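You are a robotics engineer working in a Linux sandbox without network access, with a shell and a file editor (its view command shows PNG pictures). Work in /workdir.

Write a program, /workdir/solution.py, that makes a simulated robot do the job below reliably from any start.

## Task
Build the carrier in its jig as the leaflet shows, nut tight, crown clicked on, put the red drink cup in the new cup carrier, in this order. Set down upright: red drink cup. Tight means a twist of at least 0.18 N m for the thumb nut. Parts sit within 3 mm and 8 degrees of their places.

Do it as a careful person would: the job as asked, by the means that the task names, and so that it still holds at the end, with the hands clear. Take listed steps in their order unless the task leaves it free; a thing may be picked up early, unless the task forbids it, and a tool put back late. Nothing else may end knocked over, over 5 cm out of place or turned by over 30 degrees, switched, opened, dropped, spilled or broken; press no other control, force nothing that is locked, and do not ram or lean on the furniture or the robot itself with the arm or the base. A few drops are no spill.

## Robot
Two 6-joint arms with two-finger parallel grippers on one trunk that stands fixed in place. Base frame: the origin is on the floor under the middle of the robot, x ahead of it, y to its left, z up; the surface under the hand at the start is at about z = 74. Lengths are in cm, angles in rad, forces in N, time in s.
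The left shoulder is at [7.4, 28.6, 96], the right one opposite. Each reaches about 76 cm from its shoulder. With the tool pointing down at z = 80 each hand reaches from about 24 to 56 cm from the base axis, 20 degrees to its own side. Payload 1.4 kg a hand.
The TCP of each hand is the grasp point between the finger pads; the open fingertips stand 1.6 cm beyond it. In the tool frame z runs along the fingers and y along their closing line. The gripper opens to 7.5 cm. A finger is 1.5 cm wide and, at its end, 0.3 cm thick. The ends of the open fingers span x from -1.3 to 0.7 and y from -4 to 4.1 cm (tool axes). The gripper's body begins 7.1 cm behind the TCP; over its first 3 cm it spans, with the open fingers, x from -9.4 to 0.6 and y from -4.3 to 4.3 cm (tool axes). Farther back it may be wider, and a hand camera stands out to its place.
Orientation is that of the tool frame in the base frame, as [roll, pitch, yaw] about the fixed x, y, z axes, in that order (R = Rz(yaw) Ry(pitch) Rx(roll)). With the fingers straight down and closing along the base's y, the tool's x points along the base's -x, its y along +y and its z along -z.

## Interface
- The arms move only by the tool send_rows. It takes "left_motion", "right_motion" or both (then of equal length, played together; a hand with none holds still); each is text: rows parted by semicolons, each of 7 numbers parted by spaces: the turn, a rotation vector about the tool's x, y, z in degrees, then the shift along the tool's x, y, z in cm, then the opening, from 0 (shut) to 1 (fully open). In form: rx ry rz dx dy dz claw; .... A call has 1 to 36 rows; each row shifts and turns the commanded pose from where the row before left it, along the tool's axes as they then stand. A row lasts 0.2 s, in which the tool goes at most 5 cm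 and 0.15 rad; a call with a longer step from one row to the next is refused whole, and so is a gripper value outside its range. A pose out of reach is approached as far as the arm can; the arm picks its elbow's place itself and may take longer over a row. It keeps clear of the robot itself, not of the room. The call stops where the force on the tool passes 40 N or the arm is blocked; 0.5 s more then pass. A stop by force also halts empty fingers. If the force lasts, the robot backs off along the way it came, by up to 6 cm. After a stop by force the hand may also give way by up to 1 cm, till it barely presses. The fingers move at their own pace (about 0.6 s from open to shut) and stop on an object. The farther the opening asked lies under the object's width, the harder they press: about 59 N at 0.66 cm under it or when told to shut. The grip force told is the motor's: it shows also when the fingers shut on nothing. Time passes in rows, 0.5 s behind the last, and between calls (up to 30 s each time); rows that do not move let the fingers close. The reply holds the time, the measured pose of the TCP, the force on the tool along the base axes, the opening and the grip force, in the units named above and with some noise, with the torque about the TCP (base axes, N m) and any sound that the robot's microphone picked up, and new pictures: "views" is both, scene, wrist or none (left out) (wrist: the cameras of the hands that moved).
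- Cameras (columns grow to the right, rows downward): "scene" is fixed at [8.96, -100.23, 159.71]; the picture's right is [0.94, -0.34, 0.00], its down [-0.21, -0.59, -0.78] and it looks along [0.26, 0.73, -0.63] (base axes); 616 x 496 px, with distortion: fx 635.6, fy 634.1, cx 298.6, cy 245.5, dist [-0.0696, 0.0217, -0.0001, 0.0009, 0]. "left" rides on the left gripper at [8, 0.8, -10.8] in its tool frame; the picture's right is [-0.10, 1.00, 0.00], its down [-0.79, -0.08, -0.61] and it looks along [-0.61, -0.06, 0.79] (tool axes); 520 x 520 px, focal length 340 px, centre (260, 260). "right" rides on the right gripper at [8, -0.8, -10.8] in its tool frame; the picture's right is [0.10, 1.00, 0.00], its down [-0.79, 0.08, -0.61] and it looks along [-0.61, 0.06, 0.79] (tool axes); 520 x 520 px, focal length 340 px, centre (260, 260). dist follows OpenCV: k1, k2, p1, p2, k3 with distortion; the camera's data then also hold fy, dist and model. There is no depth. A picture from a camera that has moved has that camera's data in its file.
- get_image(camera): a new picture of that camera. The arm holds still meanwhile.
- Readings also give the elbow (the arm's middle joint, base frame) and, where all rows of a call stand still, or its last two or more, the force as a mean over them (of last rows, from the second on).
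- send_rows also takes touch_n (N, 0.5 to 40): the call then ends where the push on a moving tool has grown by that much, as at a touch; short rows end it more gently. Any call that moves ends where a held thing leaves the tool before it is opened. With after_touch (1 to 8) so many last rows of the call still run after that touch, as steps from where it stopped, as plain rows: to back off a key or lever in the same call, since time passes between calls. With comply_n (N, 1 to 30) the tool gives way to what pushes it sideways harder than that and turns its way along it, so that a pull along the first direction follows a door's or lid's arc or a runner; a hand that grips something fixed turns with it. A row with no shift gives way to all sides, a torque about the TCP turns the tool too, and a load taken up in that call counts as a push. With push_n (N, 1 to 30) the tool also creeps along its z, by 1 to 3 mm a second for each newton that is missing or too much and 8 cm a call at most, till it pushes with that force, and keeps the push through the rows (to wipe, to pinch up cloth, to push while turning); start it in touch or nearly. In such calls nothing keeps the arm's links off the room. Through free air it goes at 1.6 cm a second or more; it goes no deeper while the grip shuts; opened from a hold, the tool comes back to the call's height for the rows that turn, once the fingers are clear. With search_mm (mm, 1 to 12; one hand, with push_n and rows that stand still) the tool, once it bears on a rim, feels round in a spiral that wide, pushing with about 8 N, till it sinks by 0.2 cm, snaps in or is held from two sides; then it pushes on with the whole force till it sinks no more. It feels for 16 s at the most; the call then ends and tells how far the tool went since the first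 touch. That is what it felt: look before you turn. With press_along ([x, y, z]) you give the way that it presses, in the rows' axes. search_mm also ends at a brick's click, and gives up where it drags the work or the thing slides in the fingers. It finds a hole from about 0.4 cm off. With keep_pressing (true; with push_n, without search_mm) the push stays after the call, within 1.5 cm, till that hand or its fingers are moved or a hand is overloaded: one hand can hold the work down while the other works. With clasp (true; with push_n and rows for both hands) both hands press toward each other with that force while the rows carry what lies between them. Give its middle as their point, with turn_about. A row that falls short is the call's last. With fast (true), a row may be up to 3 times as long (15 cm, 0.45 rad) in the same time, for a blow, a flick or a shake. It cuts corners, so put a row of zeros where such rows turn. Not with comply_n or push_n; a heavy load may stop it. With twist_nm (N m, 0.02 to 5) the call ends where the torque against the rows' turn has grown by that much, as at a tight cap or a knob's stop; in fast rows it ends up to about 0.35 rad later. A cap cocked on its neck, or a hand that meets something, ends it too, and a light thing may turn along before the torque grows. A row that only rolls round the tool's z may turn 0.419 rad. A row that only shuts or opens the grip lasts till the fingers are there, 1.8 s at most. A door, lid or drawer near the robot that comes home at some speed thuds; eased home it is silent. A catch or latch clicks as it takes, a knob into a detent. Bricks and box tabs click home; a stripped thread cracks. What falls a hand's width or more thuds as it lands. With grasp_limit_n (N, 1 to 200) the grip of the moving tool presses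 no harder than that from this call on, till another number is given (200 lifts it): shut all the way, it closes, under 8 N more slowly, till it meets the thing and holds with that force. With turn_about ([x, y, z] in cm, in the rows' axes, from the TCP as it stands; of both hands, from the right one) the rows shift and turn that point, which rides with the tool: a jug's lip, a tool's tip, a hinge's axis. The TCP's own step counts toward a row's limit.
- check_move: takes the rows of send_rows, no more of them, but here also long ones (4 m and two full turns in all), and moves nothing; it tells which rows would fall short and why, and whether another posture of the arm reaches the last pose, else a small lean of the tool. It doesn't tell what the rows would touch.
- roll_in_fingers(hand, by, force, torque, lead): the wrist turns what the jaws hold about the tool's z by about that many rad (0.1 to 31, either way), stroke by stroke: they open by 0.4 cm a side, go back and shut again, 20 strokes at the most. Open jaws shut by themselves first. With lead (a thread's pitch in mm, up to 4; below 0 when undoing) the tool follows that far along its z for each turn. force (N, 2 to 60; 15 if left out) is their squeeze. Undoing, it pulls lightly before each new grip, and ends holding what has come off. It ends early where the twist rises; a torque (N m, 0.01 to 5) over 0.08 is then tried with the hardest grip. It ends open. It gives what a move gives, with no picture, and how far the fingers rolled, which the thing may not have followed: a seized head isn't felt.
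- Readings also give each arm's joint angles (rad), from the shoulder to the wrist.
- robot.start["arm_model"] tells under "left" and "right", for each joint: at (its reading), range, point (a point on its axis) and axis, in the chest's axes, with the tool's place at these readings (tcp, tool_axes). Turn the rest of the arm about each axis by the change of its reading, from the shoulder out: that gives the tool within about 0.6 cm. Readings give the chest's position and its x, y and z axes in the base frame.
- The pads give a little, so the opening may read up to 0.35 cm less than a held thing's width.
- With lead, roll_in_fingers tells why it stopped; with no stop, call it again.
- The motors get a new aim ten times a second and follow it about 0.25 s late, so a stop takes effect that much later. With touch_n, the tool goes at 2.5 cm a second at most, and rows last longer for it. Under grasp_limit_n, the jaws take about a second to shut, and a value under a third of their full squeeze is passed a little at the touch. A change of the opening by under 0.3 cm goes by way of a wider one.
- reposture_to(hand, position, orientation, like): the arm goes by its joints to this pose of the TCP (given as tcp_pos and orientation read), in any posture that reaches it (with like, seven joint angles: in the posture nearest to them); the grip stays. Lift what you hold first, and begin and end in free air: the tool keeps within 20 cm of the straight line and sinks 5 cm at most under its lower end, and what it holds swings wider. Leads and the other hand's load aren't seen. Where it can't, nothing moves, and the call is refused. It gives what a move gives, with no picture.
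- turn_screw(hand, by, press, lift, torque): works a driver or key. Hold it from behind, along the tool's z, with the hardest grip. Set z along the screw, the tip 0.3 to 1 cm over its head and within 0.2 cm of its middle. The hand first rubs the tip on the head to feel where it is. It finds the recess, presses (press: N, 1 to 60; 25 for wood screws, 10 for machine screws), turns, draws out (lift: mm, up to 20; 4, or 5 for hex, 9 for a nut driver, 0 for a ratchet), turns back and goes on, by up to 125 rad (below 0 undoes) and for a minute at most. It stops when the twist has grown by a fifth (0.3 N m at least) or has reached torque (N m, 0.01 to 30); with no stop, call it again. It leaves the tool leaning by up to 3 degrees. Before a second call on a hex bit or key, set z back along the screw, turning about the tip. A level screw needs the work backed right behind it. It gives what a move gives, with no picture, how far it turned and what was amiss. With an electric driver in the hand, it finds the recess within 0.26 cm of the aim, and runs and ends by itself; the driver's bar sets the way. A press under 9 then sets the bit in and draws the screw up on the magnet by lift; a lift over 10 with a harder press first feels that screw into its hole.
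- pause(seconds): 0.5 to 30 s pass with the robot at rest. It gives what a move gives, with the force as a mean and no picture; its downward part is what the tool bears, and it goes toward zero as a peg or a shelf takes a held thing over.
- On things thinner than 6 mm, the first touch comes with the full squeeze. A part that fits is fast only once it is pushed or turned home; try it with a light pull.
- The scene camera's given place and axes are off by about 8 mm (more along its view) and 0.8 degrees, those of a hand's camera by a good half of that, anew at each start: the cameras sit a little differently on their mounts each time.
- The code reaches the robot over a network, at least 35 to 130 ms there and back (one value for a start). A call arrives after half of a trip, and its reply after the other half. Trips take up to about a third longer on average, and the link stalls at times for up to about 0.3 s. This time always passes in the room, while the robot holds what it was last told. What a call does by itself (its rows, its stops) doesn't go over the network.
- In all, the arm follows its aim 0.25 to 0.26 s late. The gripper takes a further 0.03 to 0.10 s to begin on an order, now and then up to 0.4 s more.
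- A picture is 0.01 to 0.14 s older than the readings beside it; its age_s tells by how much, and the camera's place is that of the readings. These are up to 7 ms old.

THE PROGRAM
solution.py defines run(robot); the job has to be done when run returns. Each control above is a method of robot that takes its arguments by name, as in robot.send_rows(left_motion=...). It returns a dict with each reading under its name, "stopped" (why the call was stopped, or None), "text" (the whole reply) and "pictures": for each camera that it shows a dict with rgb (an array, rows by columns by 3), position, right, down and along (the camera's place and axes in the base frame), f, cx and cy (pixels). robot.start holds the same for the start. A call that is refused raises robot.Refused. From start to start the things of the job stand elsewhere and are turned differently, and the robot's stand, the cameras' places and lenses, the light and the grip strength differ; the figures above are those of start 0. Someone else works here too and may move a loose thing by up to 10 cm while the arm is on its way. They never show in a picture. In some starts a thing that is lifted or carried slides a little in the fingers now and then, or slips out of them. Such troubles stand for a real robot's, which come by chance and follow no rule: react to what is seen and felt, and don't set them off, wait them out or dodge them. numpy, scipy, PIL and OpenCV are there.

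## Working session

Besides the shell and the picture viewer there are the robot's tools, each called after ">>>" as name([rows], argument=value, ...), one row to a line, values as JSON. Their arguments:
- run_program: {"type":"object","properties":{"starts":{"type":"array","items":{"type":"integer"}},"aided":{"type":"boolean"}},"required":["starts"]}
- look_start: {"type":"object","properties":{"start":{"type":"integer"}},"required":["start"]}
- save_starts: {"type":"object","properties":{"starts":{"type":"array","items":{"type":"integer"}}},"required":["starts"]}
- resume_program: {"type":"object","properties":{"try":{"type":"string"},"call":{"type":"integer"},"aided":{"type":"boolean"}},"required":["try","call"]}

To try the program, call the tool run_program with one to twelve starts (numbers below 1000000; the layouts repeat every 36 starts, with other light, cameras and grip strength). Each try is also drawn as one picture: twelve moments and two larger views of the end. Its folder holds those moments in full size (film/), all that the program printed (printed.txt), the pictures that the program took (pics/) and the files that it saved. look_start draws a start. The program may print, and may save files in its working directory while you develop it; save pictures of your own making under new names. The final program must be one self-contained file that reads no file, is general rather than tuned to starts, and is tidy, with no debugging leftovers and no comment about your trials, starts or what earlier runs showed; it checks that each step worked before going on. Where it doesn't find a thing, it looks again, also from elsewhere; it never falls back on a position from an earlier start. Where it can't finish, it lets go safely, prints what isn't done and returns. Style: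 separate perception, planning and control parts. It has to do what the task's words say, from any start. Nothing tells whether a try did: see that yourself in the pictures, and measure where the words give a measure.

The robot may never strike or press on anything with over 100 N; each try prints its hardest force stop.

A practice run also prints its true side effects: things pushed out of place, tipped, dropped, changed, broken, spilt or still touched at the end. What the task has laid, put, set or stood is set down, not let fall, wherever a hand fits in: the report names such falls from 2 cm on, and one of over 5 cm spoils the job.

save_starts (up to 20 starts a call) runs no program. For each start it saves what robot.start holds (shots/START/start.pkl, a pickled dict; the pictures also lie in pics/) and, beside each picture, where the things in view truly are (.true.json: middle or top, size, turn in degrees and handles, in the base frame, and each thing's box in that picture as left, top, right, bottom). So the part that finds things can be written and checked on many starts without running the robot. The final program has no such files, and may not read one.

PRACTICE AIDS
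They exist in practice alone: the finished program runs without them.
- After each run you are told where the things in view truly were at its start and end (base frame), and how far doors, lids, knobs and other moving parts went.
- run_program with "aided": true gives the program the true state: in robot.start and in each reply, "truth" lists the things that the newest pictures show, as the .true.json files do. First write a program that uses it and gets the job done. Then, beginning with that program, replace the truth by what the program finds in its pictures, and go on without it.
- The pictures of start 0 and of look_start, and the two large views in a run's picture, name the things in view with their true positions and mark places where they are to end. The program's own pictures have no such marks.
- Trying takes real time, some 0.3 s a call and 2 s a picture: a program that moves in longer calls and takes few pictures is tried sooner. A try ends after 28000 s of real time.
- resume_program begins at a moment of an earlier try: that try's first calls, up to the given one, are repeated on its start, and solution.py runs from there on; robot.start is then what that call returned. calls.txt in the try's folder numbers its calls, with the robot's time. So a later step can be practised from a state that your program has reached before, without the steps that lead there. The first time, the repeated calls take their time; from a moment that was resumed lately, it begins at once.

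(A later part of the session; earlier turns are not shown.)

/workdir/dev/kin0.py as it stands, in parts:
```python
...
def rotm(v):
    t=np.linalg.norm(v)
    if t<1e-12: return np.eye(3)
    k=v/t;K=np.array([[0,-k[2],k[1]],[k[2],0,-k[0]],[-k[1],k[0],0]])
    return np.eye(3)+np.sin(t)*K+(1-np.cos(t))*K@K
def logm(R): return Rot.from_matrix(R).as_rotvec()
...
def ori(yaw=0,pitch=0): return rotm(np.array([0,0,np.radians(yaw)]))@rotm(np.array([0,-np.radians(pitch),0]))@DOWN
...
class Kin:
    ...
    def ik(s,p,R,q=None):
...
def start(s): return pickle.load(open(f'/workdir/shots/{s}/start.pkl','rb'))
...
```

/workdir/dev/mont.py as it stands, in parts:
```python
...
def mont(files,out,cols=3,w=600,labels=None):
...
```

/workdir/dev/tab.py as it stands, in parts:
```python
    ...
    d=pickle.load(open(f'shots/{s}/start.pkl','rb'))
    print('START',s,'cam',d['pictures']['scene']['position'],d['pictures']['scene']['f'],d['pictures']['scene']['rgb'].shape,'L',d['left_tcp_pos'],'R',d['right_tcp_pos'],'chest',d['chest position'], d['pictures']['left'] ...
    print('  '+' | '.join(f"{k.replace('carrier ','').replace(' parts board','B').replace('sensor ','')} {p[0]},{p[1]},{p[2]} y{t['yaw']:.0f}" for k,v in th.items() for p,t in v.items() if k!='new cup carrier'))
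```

```bash
cd /workdir; df -h . | tail -1; cat > dev/ex.py <<'E'
import numpy as np,pickle,cv2,sys
from kin0 import *
np.set_printoptions(precision=2,suppress=True,linewidth=170)
def Rof(o): return Rot.from_euler('xyz',o).as_matrix()
class Rec:
    def __init__(s,robot):
        s.r=robot;s.start=robot.start;s.f=open('rec.pkl','wb');s.save('start',{},robot.start);s.last=robot.start;s.Refused=robot.Refused
    def save(s,n,k,r):
        d=dict(r); d['pictures']={c:{**{a:b for a,b in p.items() if a!='rgb'},'png':cv2.imencode('.png',p['rgb'])[1]} for c,p in r.get('pictures',{}).items()}
        pickle.dump((n,k,d),s.f);s.f.flush()
    def __getattr__(s,n):
        def f(**k):
            r=getattr(s.r,n)(**k);s.save(n,k,r)
            if n!='check_move': s.last=r
            return r
        return f
def load(run):
    out=[];f=open(f'/workdir/runs/{run}/rec.pkl','rb')
    while True:
        try: n,k,d=pickle.load(f)
        except EOFError: break
        for p in d['pictures'].values(): p['rgb']=cv2.imdecode(p.pop('png'),1)
        out.append((n,k,d))
    return out
class Arm:
    def __init__(s,robot,h):
        s.r=robot;s.h=h;s.p=np.array(robot.start[h+'_tcp_pos']);s.R=Rof(robot.start[h+'_orientation']);s.g=1
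        s.k=Kin(robot.start,h); s.q=s.k.q0.copy()
        s.cam=np.array([8,.8 if h=='left' else -.8,-10.8])
    def ok(s,p,R):
        q,e=s.k.ik(np.array(p,float),R,s.q)
        return e<.02 and q[2]>.35 and (q>s.k.lim[:,0]+.03).all() and (q<s.k.lim[:,1]-.03).all()
    def move(s,p,R=None,views='wrist',step=3,g=None,wait=1,**k):
        p=np.array(p,float); R=s.R if R is None else R
        if g is not None: s.g=g
        rv=logm(s.R.T@R)
        n=int(max(np.linalg.norm(p-s.p)/step,np.linalg.norm(rv)/0.12))+1
        for i in range(1,n+1):
            if not s.ok(s.p+(p-s.p)*i/n,s.R@rotm(rv*i/n)): print('UNREACH',p,i,n); return None
        rows=[];Rc=s.R
        for i in range(n):
            d=Rc.T@(p-s.p)/n
            rows.append(' '.join('%.4f'%v for v in [*np.degrees(rv/n),*d,s.g]))
            Rc=Rc@rotm(rv/n)
        rows+=['0 0 0 0 0 0 %f'%s.g]*wait
        r=s.r.send_rows(**{s.h+'_motion':';'.join(rows)},views=views,**k)
        s.p=p;s.R=R;s.q=s.k.ik(p,R,s.q)[0]
        s.rep(r)
        return r
    def rep(s,r):
        Rm=Rof(r[s.h+'_orientation'])
        print(s.h[0],'cmd',s.p,'err',np.array(r[s.h+'_tcp_pos'])-s.p,np.degrees(logm(Rm@s.R.T)),'dq',np.degrees(np.array(r[s.h+'_joint angles'])[J]-s.q),'F',r[s.h+'_force'],'w',r[s.h+'_width'],r['stopped'] or '',[k for k in r if 'out of' in k or 'sound' in k])
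    def view(s,O,D,yaw,pitch,ang=18,**k):
        R=ori(yaw,pitch); a=np.radians(ang)
        d=R@np.array([-np.sin(a),0,np.cos(a)])
        p=np.array(O)-D*d-R@s.cam
        if p[2]<83: print('LOW',p); return
        return s.move(p,R,**k)
E
cat > solution.py <<'E'
import sys; sys.path.insert(0,'/workdir/dev')
from ex import *
def run(robot):
    robot=Rec(robot)
    T={t['name']:np.array(t.get('centre',t.get('top'))) for t in robot.start['truth']}
    L=Arm(robot,'left');R=Arm(robot,'right')
    R.move([28,-42,96],ori(0,0),views='none')
    for g in (1,.7,.4,.2,0): L.move([22,28,92],ori(0,0),g=g,wait=4)
    L.g=1
    j=T['carrier jig']
    for yaw,pitch,D in [(0,0,28),(-30,0,22),(-60,0,22),(-30,15,22),(-30,30,24),(0,25,24),(-70,25,24),(-100,0,24),(20,0,22),(-30,-10,20),(-30,10,32)]:
        L.view(j,D,yaw,pitch)
    for n in ('carrier shell','carrier sole','ballast weight'):
        for yaw,pitch,D in [(0,0,20),(-50,10,19),(-70,30,19),(0,35,17),(50,25,19)]:
            L.view(T[n],D,yaw,pitch)
    L.move([28,42,96],ori(0,0),views='none')
    for g in (1,.7,.4,.2,0): R.move([28,-42,92],ori(0,0),g=g,wait=4)
    R.g=1
    for yaw,pitch,D in [(0,0,28),(30,0,22),(60,0,22),(30,30,24),(0,25,24),(70,25,24),(-20,0,22)]:
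        R.view(j,D,yaw,pitch)
    for n in ('washer','carrier crown'):
        for yaw,pitch,D in [(0,0,20),(50,10,19),(0,35,17)]:
            R.view(T[n],D,yaw,pitch)
    R.move([35,-25,95],ori(0,20),views='none')
    for yaw,pitch,D in [(0,0,26),(-30,30,24)]:
        R.view(T['red drink cup'],D,yaw,pitch)
    R.move([30,-30,95],ori(0,20),views='none')
    for yaw,pitch,D in [(0,0,21),(40,20,18)]:
        R.view(T['thumb nut'],D,yaw,pitch)
E
```

```text
/dev/vda        252G  1.5G   80G   2% /
```

>>> run_program(starts=[0], aided=true)

```text
start 0: the program ran to its end; ended at 124 s after 52 calls; force stops 0; side effects: none; picture: runs/005_start0/film.png
truly, at the start (base frame, cm): carrier jig middle [39.5, 0.0, 74.8], turned -90.0 degrees; carrier sole middle [48.9, 32.0, 77.7], turned -93.0 degrees; ballast weight middle [36.6, 32.1, 75.7], turned -93.0 degrees; sensor magnet middle [23.9, 16.4, 75.0], turned 127.0 degrees; sensor magnet middle [29.2, 7.1, 75.0], turned -147.0 degrees; carrier shell middle [48.6, 18.2, 77.2], turned -93.0 degrees; washer middle [38.4, -15.3, 76.2], turned -92.0 degrees; thumb nut middle [27.9, -33.0, 74.8], turned 20.0 degrees; carrier crown middle [47.3, -21.2, 77.0], turned -162.0 degrees; red drink cup middle [42.2, -36.3, 78.1], turned -87.0 degrees; new cup carrier top [47.3, -21.2, 77.8], turned -162.0 degrees; crown parts board middle [45.3, -19.1, 75.0], turned -92.0 degrees; sole parts board middle [43.8, 25.2, 74.6], turned -93.0 degrees
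truly, at the end (base frame, cm): carrier jig middle [39.5, 0.0, 74.8], turned -90.0 degrees; carrier sole middle [48.9, 32.0, 77.7], turned -93.0 degrees; ballast weight middle [36.6, 32.1, 75.7], turned -93.0 degrees; sensor magnet middle [23.9, 16.4, 75.0], turned 127.0 degrees; sensor magnet middle [29.2, 7.1, 75.0], turned -147.0 degrees; carrier shell middle [48.6, 18.2, 77.2], turned -93.0 degrees; washer middle [38.4, -15.3, 76.2], turned -92.0 degrees; thumb nut middle [27.9, -33.0, 74.8], turned 20.0 degrees; carrier crown middle [47.3, -21.2, 77.0], turned -162.0 degrees; red drink cup middle [42.2, -36.3, 78.1], turned -87.0 degrees; new cup carrier top [47.3, -21.2, 77.8], turned -162.0 degrees; crown parts board middle [45.3, -19.1, 75.0], turned -92.0 degrees; sole parts board middle [43.8, 25.2, 74.6], turned -93.0 degrees
 1.52  []
r cmd [ 28. -42.  92.] err [0.32 0.19 0.44] [ 0.2  -0.8  -0.49] dq [ 0.23 -0.34 -0.82  0.5  -0.5   0.69] F [0.8, -0.5, 1.2] w 0.0  []
r cmd [38.85  0.8  90.63] err [-0.15  0.12  0.72] [ 1.93 -0.5   1.13] dq [-0.12 -2.29  2.62 -1.8  -1.07 -1.21] F [-5.4, -4.1, -1.9] w 7.52  []
r cmd [40.14  1.29 84.92] err [-0.54 -0.42  0.87] [ 0.44  1.04 -1.38] dq [-0.42 -2.37  2.64  0.27 -1.02  0.93] F [-4.1, -5.0, -1.2] w 7.52  []
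r cmd [39.41  1.44 84.92] err [-0.21 -0.02  0.43] [ 0.56  0.71 -1.52] dq [-0.32 -0.4  -0.13  0.73 -0.9   1.17] F [2.2, 1.2, 1.1] w 7.52  []
r cmd [34.33 -2.06 85.51] err [-0.17 -0.35 -0.79] [-1.11  2.24  1.07] dq [-0.73  1.54 -0.78  1.43 -1.65 -1.23] F [2.0, 1.4, -0.1] w 7.52  []
r cmd [34.95  0.8  85.95] err [-0.14 -0.01  0.35] [ 1.38 -0.09  1.25] dq [-0.26 -1.63  1.65 -1.62 -1.15 -1.26] F [-2.0, -2.4, 0.4] w 7.52  []
r cmd [37.19 -4.01 85.95] err [-0.12 -0.12 -0.99] [-1.03  0.08 -1.23] dq [ 0.35  0.99  0.85 -1.31  1.33  1.15] F [0.5, 1.0, -1.7] w 7.52  []
r cmd [40.9   0.34 84.92] err [-0.36  0.4   0.67] [ 1.4  -0.79  1.69] dq [ 0.55 -1.98  2.23 -1.66 -0.61 -1.29] F [-4.8, -3.3, -0.9] w 7.52  []
r cmd [ 40.22 -14.5   84.42] err [-0.55 -0.02 -1.25] [-0.35  2.24 -1.17] dq [-0.11  1.95  0.25  0.06 -0.5   1.09] F [4.6, 2.3, -0.9] w 7.52  []
r cmd [ 38.32 -14.15  83.73] err [-0.14 -0.8  -0.74] [-1.8   1.29 -1.87] dq [-0.63  1.5  -0.31  0.72  1.2   1.03] F [3.1, 2.2, -0.1] w 7.52  []
LOW [ 37.57 -14.5   82.17]
r cmd [ 49.12 -20.4   85.22] err [-0.13  0.39  0.7 ] [ 1.31 -1.19  1.19] dq [ 0.14 -2.32  2.61 -1.69 -1.07 -1.01] F [-7.5, -0.3, -1.0] w 7.52  []
r cmd [ 47.22 -20.05  84.53] err [-0.28 -0.69 -0.99] [-1.77  1.94 -1.56] dq [-0.34  2.   -0.86  1.07  1.36  1.05] F [4.7, 0.8, -0.2] w 7.52  []
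LOW [ 46.47 -20.4   82.97]
r cmd [ 35. -25.  95.] err [0.66 0.67 0.12] [ 1.23 -1.07  1.86] dq [ 0.36  0.51 -0.47 -1.34 -1.45 -1.04] F [2.4, 0.9, 0.2] w 7.52  []
r cmd [ 42.17 -35.5   92.03] err [-0.34 -0.25  0.23] [-1.13 -1.14 -1.02] dq [-0.09 -1.96  2.27 -1.49  0.99  0.82] F [-3.9, 0.4, -0.8] w 7.52  []
r cmd [ 37.83 -32.85  88.81] err [-0.27  0.11 -0.36] [0.96 1.74 1.08] dq [-0.51  1.01 -0.69  1.22 -1.66 -1.05] F [2.2, -1.1, 1.5] w 7.52  []
r cmd [ 30. -30.  95.] err [-0.11 -0.4  -0.86] [-0.61  0.64 -2.15] dq [-0.44  0.53  1.43 -1.35  1.09  1.33] F [-1.1, -0.2, -1.5] w 7.52  []
r cmd [ 29.41 -32.2   83.97] err [-0.18 -0.26  0.51] [-0.72  0.12 -0.89] dq [-0.32 -0.96 -0.16  1.1   0.82  0.7 ] F [-0.4, 0.1, 1.2] w 7.52  []
LOW [ 27.48 -32.3   81.57]
```

```bash
cd /workdir; ls runs; cat runs/*_start0/printed.txt | cut -c1-200 | head -70
```

```text
002_start1
004_start6
005_start0
r cmd [ 28. -42.  96.] err [ 0.66  0.2  -0.27] [ 0.72 -0.12 -1.06] dq [ 0.29  1.43 -0.94 -0.29 -0.67  1.32] F [3.6, -1.5, 1.0] w 7.52  []
l cmd [22. 28. 92.] err [-0.22 -0.37  0.21] [-0.09  1.32  0.09] dq [ 0.91  0.72 -0.85  1.3  -0.27  1.02] F [2.8, -0.7, 0.6] w 7.52  []
l cmd [22. 28. 92.] err [-0.23 -0.36  0.19] [-0.09  1.32  0.09] dq [ 0.91  0.83 -0.85  1.3  -0.27  1.02] F [1.7, -1.5, 1.1] w 5.28  []
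l cmd [22. 28. 92.] err [-0.24 -0.35  0.18] [-0.09  1.32  0.09] dq [ 0.85  0.72 -0.73  1.3  -0.27  1.02] F [1.1, -1.0, 0.6] w 3.0  []
l cmd [22. 28. 92.] err [-0.24 -0.34  0.17] [-0.09  1.32  0.21] dq [ 0.85  0.72 -0.73  1.24 -0.27  1.02] F [1.6, -0.6, 1.2] w 1.52  []
l cmd [22. 28. 92.] err [-0.26 -0.33  0.17] [-0.09  1.32  0.21] dq [ 0.85  0.72 -0.73  1.3  -0.27  1.02] F [1.6, -0.2, 0.1] w 0.0  []
l cmd [38.85 -0.8  90.63] err [0.11 0.01 0.56] [-1.58 -0.68 -0.33] dq [-0.38 -2.06  2.29 -1.88 -0.79 -0.67] F [-5.4, 5.2, -1.2] w 7.52  []
l cmd [40.14 -1.29 84.92] err [0.09 0.27 1.49] [-1.03 -0.01  1.49] dq [-0.74 -1.81 -0.08  1.1  -0.79  0.78] F [-0.9, 1.2, 0.9] w 7.52  []
l cmd [39.41 -1.44 84.92] err [-0.42  0.47 -1.16] [1.21 2.22 1.43] dq [-0.42  1.81 -0.46  1.02 -0.79  0.97] F [5.5, -5.2, 0.0] w 7.52  []
l cmd [37.84  0.04 84.89] err [-0.7   0.1  -1.08] [ 1.4   2.42 -1.61] dq [ 0.33  2.06 -0.88  1.54 -0.81 -1.14] F [3.5, -4.5, 0.0] w 7.52  []
l cmd [34.33  2.06 85.51] err [-0.35  0.36 -0.79] [ 1.54  2.26 -0.76] dq [-0.3   1.57 -0.94  1.96 -1.01 -0.74] F [1.9, -2.9, 0.4] w 7.52  []
l cmd [34.95 -0.8  85.95] err [-0.07  0.16  0.42] [-1.17 -0.21 -0.76] dq [-0.3  -1.59  1.59 -1.31 -0.86 -0.94] F [-1.7, 3.8, -0.5] w 7.52  []
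l cmd [37.19  4.01 85.95] err [-0.2   0.05 -0.99] [1.05 0.02 0.91] dq [ 0.49  1.01  0.95 -1.43  1.34  1.13] F [-0.7, -1.0, -1.2] w 7.52  []
l cmd [38.61 -0.44 86.83] err [-0.02 -0.21  0.46] [-1.97 -0.28  0.91] dq [-0.18 -1.62  1.69 -1.59 -1.07  0.69] F [-4.1, 5.0, -0.9] w 7.52  []
l cmd [40.9  -0.34 84.92] err [-0.89 -0.02 -1.24] [ 0.81  2.47 -1.43] dq [ 0.46  1.97 -0.43  1.   -0.78 -1.03] F [5.2, -4.1, 0.5] w 7.52  []
LOW [41.89 -2.3  82.58]
l cmd [34.54  1.94 93.81] err [-0.15  0.09 -0.82] [0.56 2.22 1.28] dq [-0.51  1.72 -0.69  0.96 -1.02  0.98] F [3.4, -3.0, 1.3] w 7.52  []
l cmd [50.42 17.4  85.42] err [0.33 0.27 0.18] [ 0.66 -1.21 -0.83] dq [ 0.04 -0.75  0.85 -1.1   0.99 -0.88] F [-6.4, 1.4, -0.9] w 7.52  []
l cmd [48.52 17.05 84.73] err [-0.44  0.74 -1.13] [1.65 2.07 1.65] dq [-0.45  1.85 -0.34  1.    1.07  1.09] F [4.8, -0.9, -0.7] w 7.52  []
l cmd [47.24 19.61 84.56] err [-0.63  0.12 -1.03] [1.33 2.7  1.  ] dq [ 0.41  1.64 -0.47  1.17  1.3   1.26] F [4.0, -1.3, 0.2] w 7.52  []
l cmd [47.77 17.4  83.17] err [-0.38  0.26 -0.69] [ 0.09  1.71 -0.84] dq [-0.56  0.79 -0.22  0.76 -1.14 -0.93] F [2.2, -0.2, -0.5] w 7.52  []
l cmd [48.48 16.81 84.69] err [-0.04  0.05  0.35] [-1.16 -0.9  -0.55] dq [-0.31 -1.62  1.97 -1.87 -0.84 -0.95] F [-5.5, 2.6, -0.7] w 7.52  []
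l cmd [50.72 31.2  85.92] err [0.07 0.1  0.59] [ 1.14 -1.88  0.91] dq [ 0.21 -2.64  3.17 -2.51  0.99  1.12] F [-6.7, -0.1, -0.2] w 7.52  []
l cmd [48.82 30.85 85.23] err [-0.61  0.62 -1.14] [0.88 2.61 1.79] dq [-0.51  2.   -0.41  0.99  1.03  1.22] F [5.3, 1.0, -0.1] w 7.52  []
l cmd [47.54 33.41 85.06] err [-0.65  0.01 -1.26] [0.75 2.62 0.68] dq [0.34 1.61 0.22 0.08 1.17 1.05] F [4.0, 0.8, -0.4] w 7.52  []
l cmd [48.07 31.2  83.67] err [-0.45  0.11 -0.98] [-0.49  2.23 -0.95] dq [-0.49  1.57 -0.67  1.27 -1.18 -0.95] F [3.0, 0.7, -0.9] w 7.52  []
l cmd [48.78 30.61 85.19] err [-0.13  0.14  0.28] [-0.74 -1.04 -0.2 ] dq [-0.5  -1.42  1.7  -1.51 -0.87 -0.53] F [-5.0, 0.9, -0.4] w 7.52  []
l cmd [38.42 31.3  83.92] err [ 0.61 -0.12 -0.65] [ 1.01 -0.68  0.9 ] dq [ 0.55  1.24 -0.46 -1.51  0.99  1.47] F [3.4, -0.2, 0.0] w 7.52  []
l cmd [36.52 30.95 83.23] err [-0.5   0.51 -0.44] [0.8  2.17 2.12] dq [-0.46  1.46 -0.62  1.16  1.04  1.5 ] F [3.3, 0.7, -0.4] w 7.52  []
l cmd [35.24 33.51 83.06] err [ 0.36  0.23 -0.21] [1.2  0.15 1.08] dq [ 0.44  0.58 -0.27 -1.15  1.33  1.64] F [2.0, -0.1, -0.5] w 7.52  []
LOW [35.77 31.3  81.67]
l cmd [36.48 30.71 83.19] err [-0.4  -0.05 -0.14] [-0.92 -0.62 -0.61] dq [-0.41 -1.29  1.91 -1.68 -1.2  -0.81] F [-2.5, 0.6, 0.0] w 7.52  []
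l cmd [28. 42. 96.] err [-0.23  0.   -0.16] [ 1.3  -0.56  1.01] dq [ 0.28 -1.41  1.73 -1.39  0.93  1.14] F [-1.7, -1.9, -0.7] w 7.52  []
r cmd [ 28. -42.  92.] err [0.36 0.16 0.6 ] [ 0.09 -0.92 -0.49] dq [ 0.23 -0.45 -1.16  0.79 -0.5   0.69] F [-0.2, 0.2, 1.7] w 7.52  []
r cmd [ 28. -42.  92.] err [0.37 0.15 0.52] [ 0.09 -0.97 -0.49] dq [ 0.23 -0.45 -0.82  0.5  -0.5   0.69] F [0.1, 1.0, 1.1] w 5.28  []
r cmd [ 28. -42.  92.] err [0.35 0.16 0.47] [ 0.2  -0.8  -0.49] dq [ 0.23 -0.34 -0.82  0.5  -0.5   0.69] F [-1.5, 0.1, 1.5] w 3.0  []
r cmd [ 28. -42.  92.] err [0.33 0.19 0.46] [ 0.2  -0.8  -0.49] dq [ 0.23 -0.34 -0.82  0.5  -0.5   0.69] F [0.3, 0.2, 1.7] w 1.52  []
r cmd [ 28. -42.  92.] err [0.32 0.19 0.44] [ 0.2  -0.8  -0.49] dq [ 0.23 -0.34 -0.82  0.5  -0.5   0.69] F [0.8, -0.5, 1.2] w 0.0  []
r cmd [38.85  0.8  90.63] err [-0.15  0.12  0.72] [ 1.93 -0.5   1.13] dq [-0.12 -2.29  2.62 -1.8  -1.07 -1.21] F [-5.4, -4.1, -1.9] w 7.52  []
r cmd [40.14  1.29 84.92] err [-0.54 -0.42  0.87] [ 0.44  1.04 -1.38] dq [-0.42 -2.37  2.64  0.27 -1.02  0.93] F [-4.1, -5.0, -1.2] w 7.52  []
r cmd [39.41  1.44 84.92] err [-0.21 -0.02  0.43] [ 0.56  0.71 -1.52] dq [-0.32 -0.4  -0.13  0.73 -0.9   1.17] F [2.2, 1.2, 1.1] w 7.52  []
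r cmd [34.33 -2.06 85.51] err [-0.17 -0.35 -0.79] [-1.11  2.24  1.07] dq [-0.73  1.54 -0.78  1.43 -1.65 -1.23] F [2.0, 1.4, -0.1] w 7.52  []
r cmd [34.95  0.8  85.95] err [-0.14 -0.01  0.35] [ 1.38 -0.09  1.25] dq [-0.26 -1.63  1.65 -1.62 -1.15 -1.26] F [-2.0, -2.4, 0.4] w 7.52  []
r cmd [37.19 -4.01 85.95] err [-0.12 -0.12 -0.99] [-1.03  0.08 -1.23] dq [ 0.35  0.99  0.85 -1.31  1.33  1.15] F [0.5, 1.0, -1.7] w 7.52  []
r cmd [40.9   0.34 84.92] err [-0.36  0.4   0.67] [ 1.4  -0.79  1.69] dq [ 0.55 -1.98  2.23 -1.66 -0.61 -1.29] F [-4.8, -3.3, -0.9] w 7.52  []
r cmd [ 40.22 -14.5   84.42] err [-0.55 -0.02 -1.25] [-0.35  2.24 -1.17] dq [-0.11  1.95  0.25  0.06 -0.5   1.09] F [4.6, 2.3, -0.9] w 7.52  []
r cmd [ 38.32 -14.15  83.73] err [-0.14 -0.8  -0.74] [-1.8   1.29 -1.87] dq [-0.63  1.5  -0.31  0.72  1.2   1.03] F [3.1, 2.2, -0.1] w 7.52  []
LOW [ 37.57 -14.5   82.17]
r cmd [ 49.12 -20.4   85.22] err [-0.13  0.39  0.7 ] [ 1.31 -1.19  1.19] dq [ 0.14 -2.32  2.61 -1.69 -1.07 -1.01] F [-7.5, -0.3, -1.0] w 7.52  []
r cmd [ 47.22 -20.05  84.53] err [-0.28 -0.69 -0.99] [-1.77  1.94 -1.56] dq [-0.34  2.   -0.86  1.07  1.36  1.05] F [4.7, 0.8, -0.2] w 7.52  []
LOW [ 46.47 -20.4   82.97]
r cmd [ 35. -25.  95.] err [0.66 0.67 0.12] [ 1.23 -1.07  1.86] dq [ 0.36  0.51 -0.47 -1.34 -1.45 -1.04] F [2.4, 0.9, 0.2] w 7.52  []
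r cmd [ 42.17 -35.5   92.03] err [-0.34 -0.25  0.23] [-1.13 -1.14 -1.02] dq [-0.09 -1.96  2.27 -1.49  0.99  0.82] F [-3.9, 0.4, -0.8] w 7.52  []
r cmd [ 37.83 -32.85  88.81] err [-0.27  0.11 -0.36] [0.96 1.74 1.08] dq [-0.51  1.01 -0.69  1.22 -1.66 -1.05] F [2.2, -1.1, 1.5] w 7.52  []
r cmd [ 30. -30.  95.] err [-0.11 -0.4  -0.86] [-0.61  0.64 -2.15] dq [-0.44  0.53  1.43 -1.35  1.09  1.33] F [-1.1, -0.2, -1.5] w 7.52  []
r cmd [ 29.41 -32.2   83.97] err [-0.18 -0.26  0.51] [-0.72  0.12 -0.89] dq [-0.32 -0.96 -0.16  1.1   0.82  0.7 ] F [-0.4, 0.1, 1.2] w 7.52  []
LOW [ 27.48 -32.3   81.57]
```

```bash
cd /workdir; python3 - <<'E'
import sys; sys.path.insert(0,'dev')
from ex import *; from mont import mont
D=load('005_start0')
ims=[(i,c,p['rgb'][...,::-1].copy()) for i,(n,k,d) in enumerate(D) for c,p in d['pictures'].items() if i>0]
print([(i,c) for i,c,_ in ims])
sel=[x for x in ims if 17<=x[0]<=30]
mont([x[2][:300] for x in sel],'dev/m1.png',3,660,[str(x[0]) for x in sel])
sel=[x for x in ims if x[0]>=44 or x[0] in (4,6,8,11)]
mont([x[2][:300] for x in sel],'dev/m2.png',3,660,[str(x[0]) for x in sel])
E
```

```text
[(2, 'left'), (3, 'left'), (4, 'left'), (5, 'left'), (6, 'left'), (7, 'left'), (8, 'left'), (9, 'left'), (10, 'left'), (11, 'left'), (12, 'left'), (13, 'left'), (14, 'left'), (15, 'left'), (16, 'left'), (17, 'left'), (18, 'left'), (19, 'left'), (20, 'left'), (21, 'left'), (22, 'left'), (23, 'left'), (24, 'left'), (25, 'left'), (26, 'left'), (27, 'left'), (28, 'left'), (29, 'left'), (30, 'left'), (32, 'right'), (33, 'right'), (34, 'right'), (35, 'right'), (36, 'right'), (37, 'right'), (38, 'right'), (39, 'right'), (40, 'right'), (41, 'right'), (42, 'right'), (43, 'right'), (44, 'right'), (45, 'right'), (46, 'right'), (47, 'right'), (49, 'right'), (50, 'right'),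 (52, 'right')]
```

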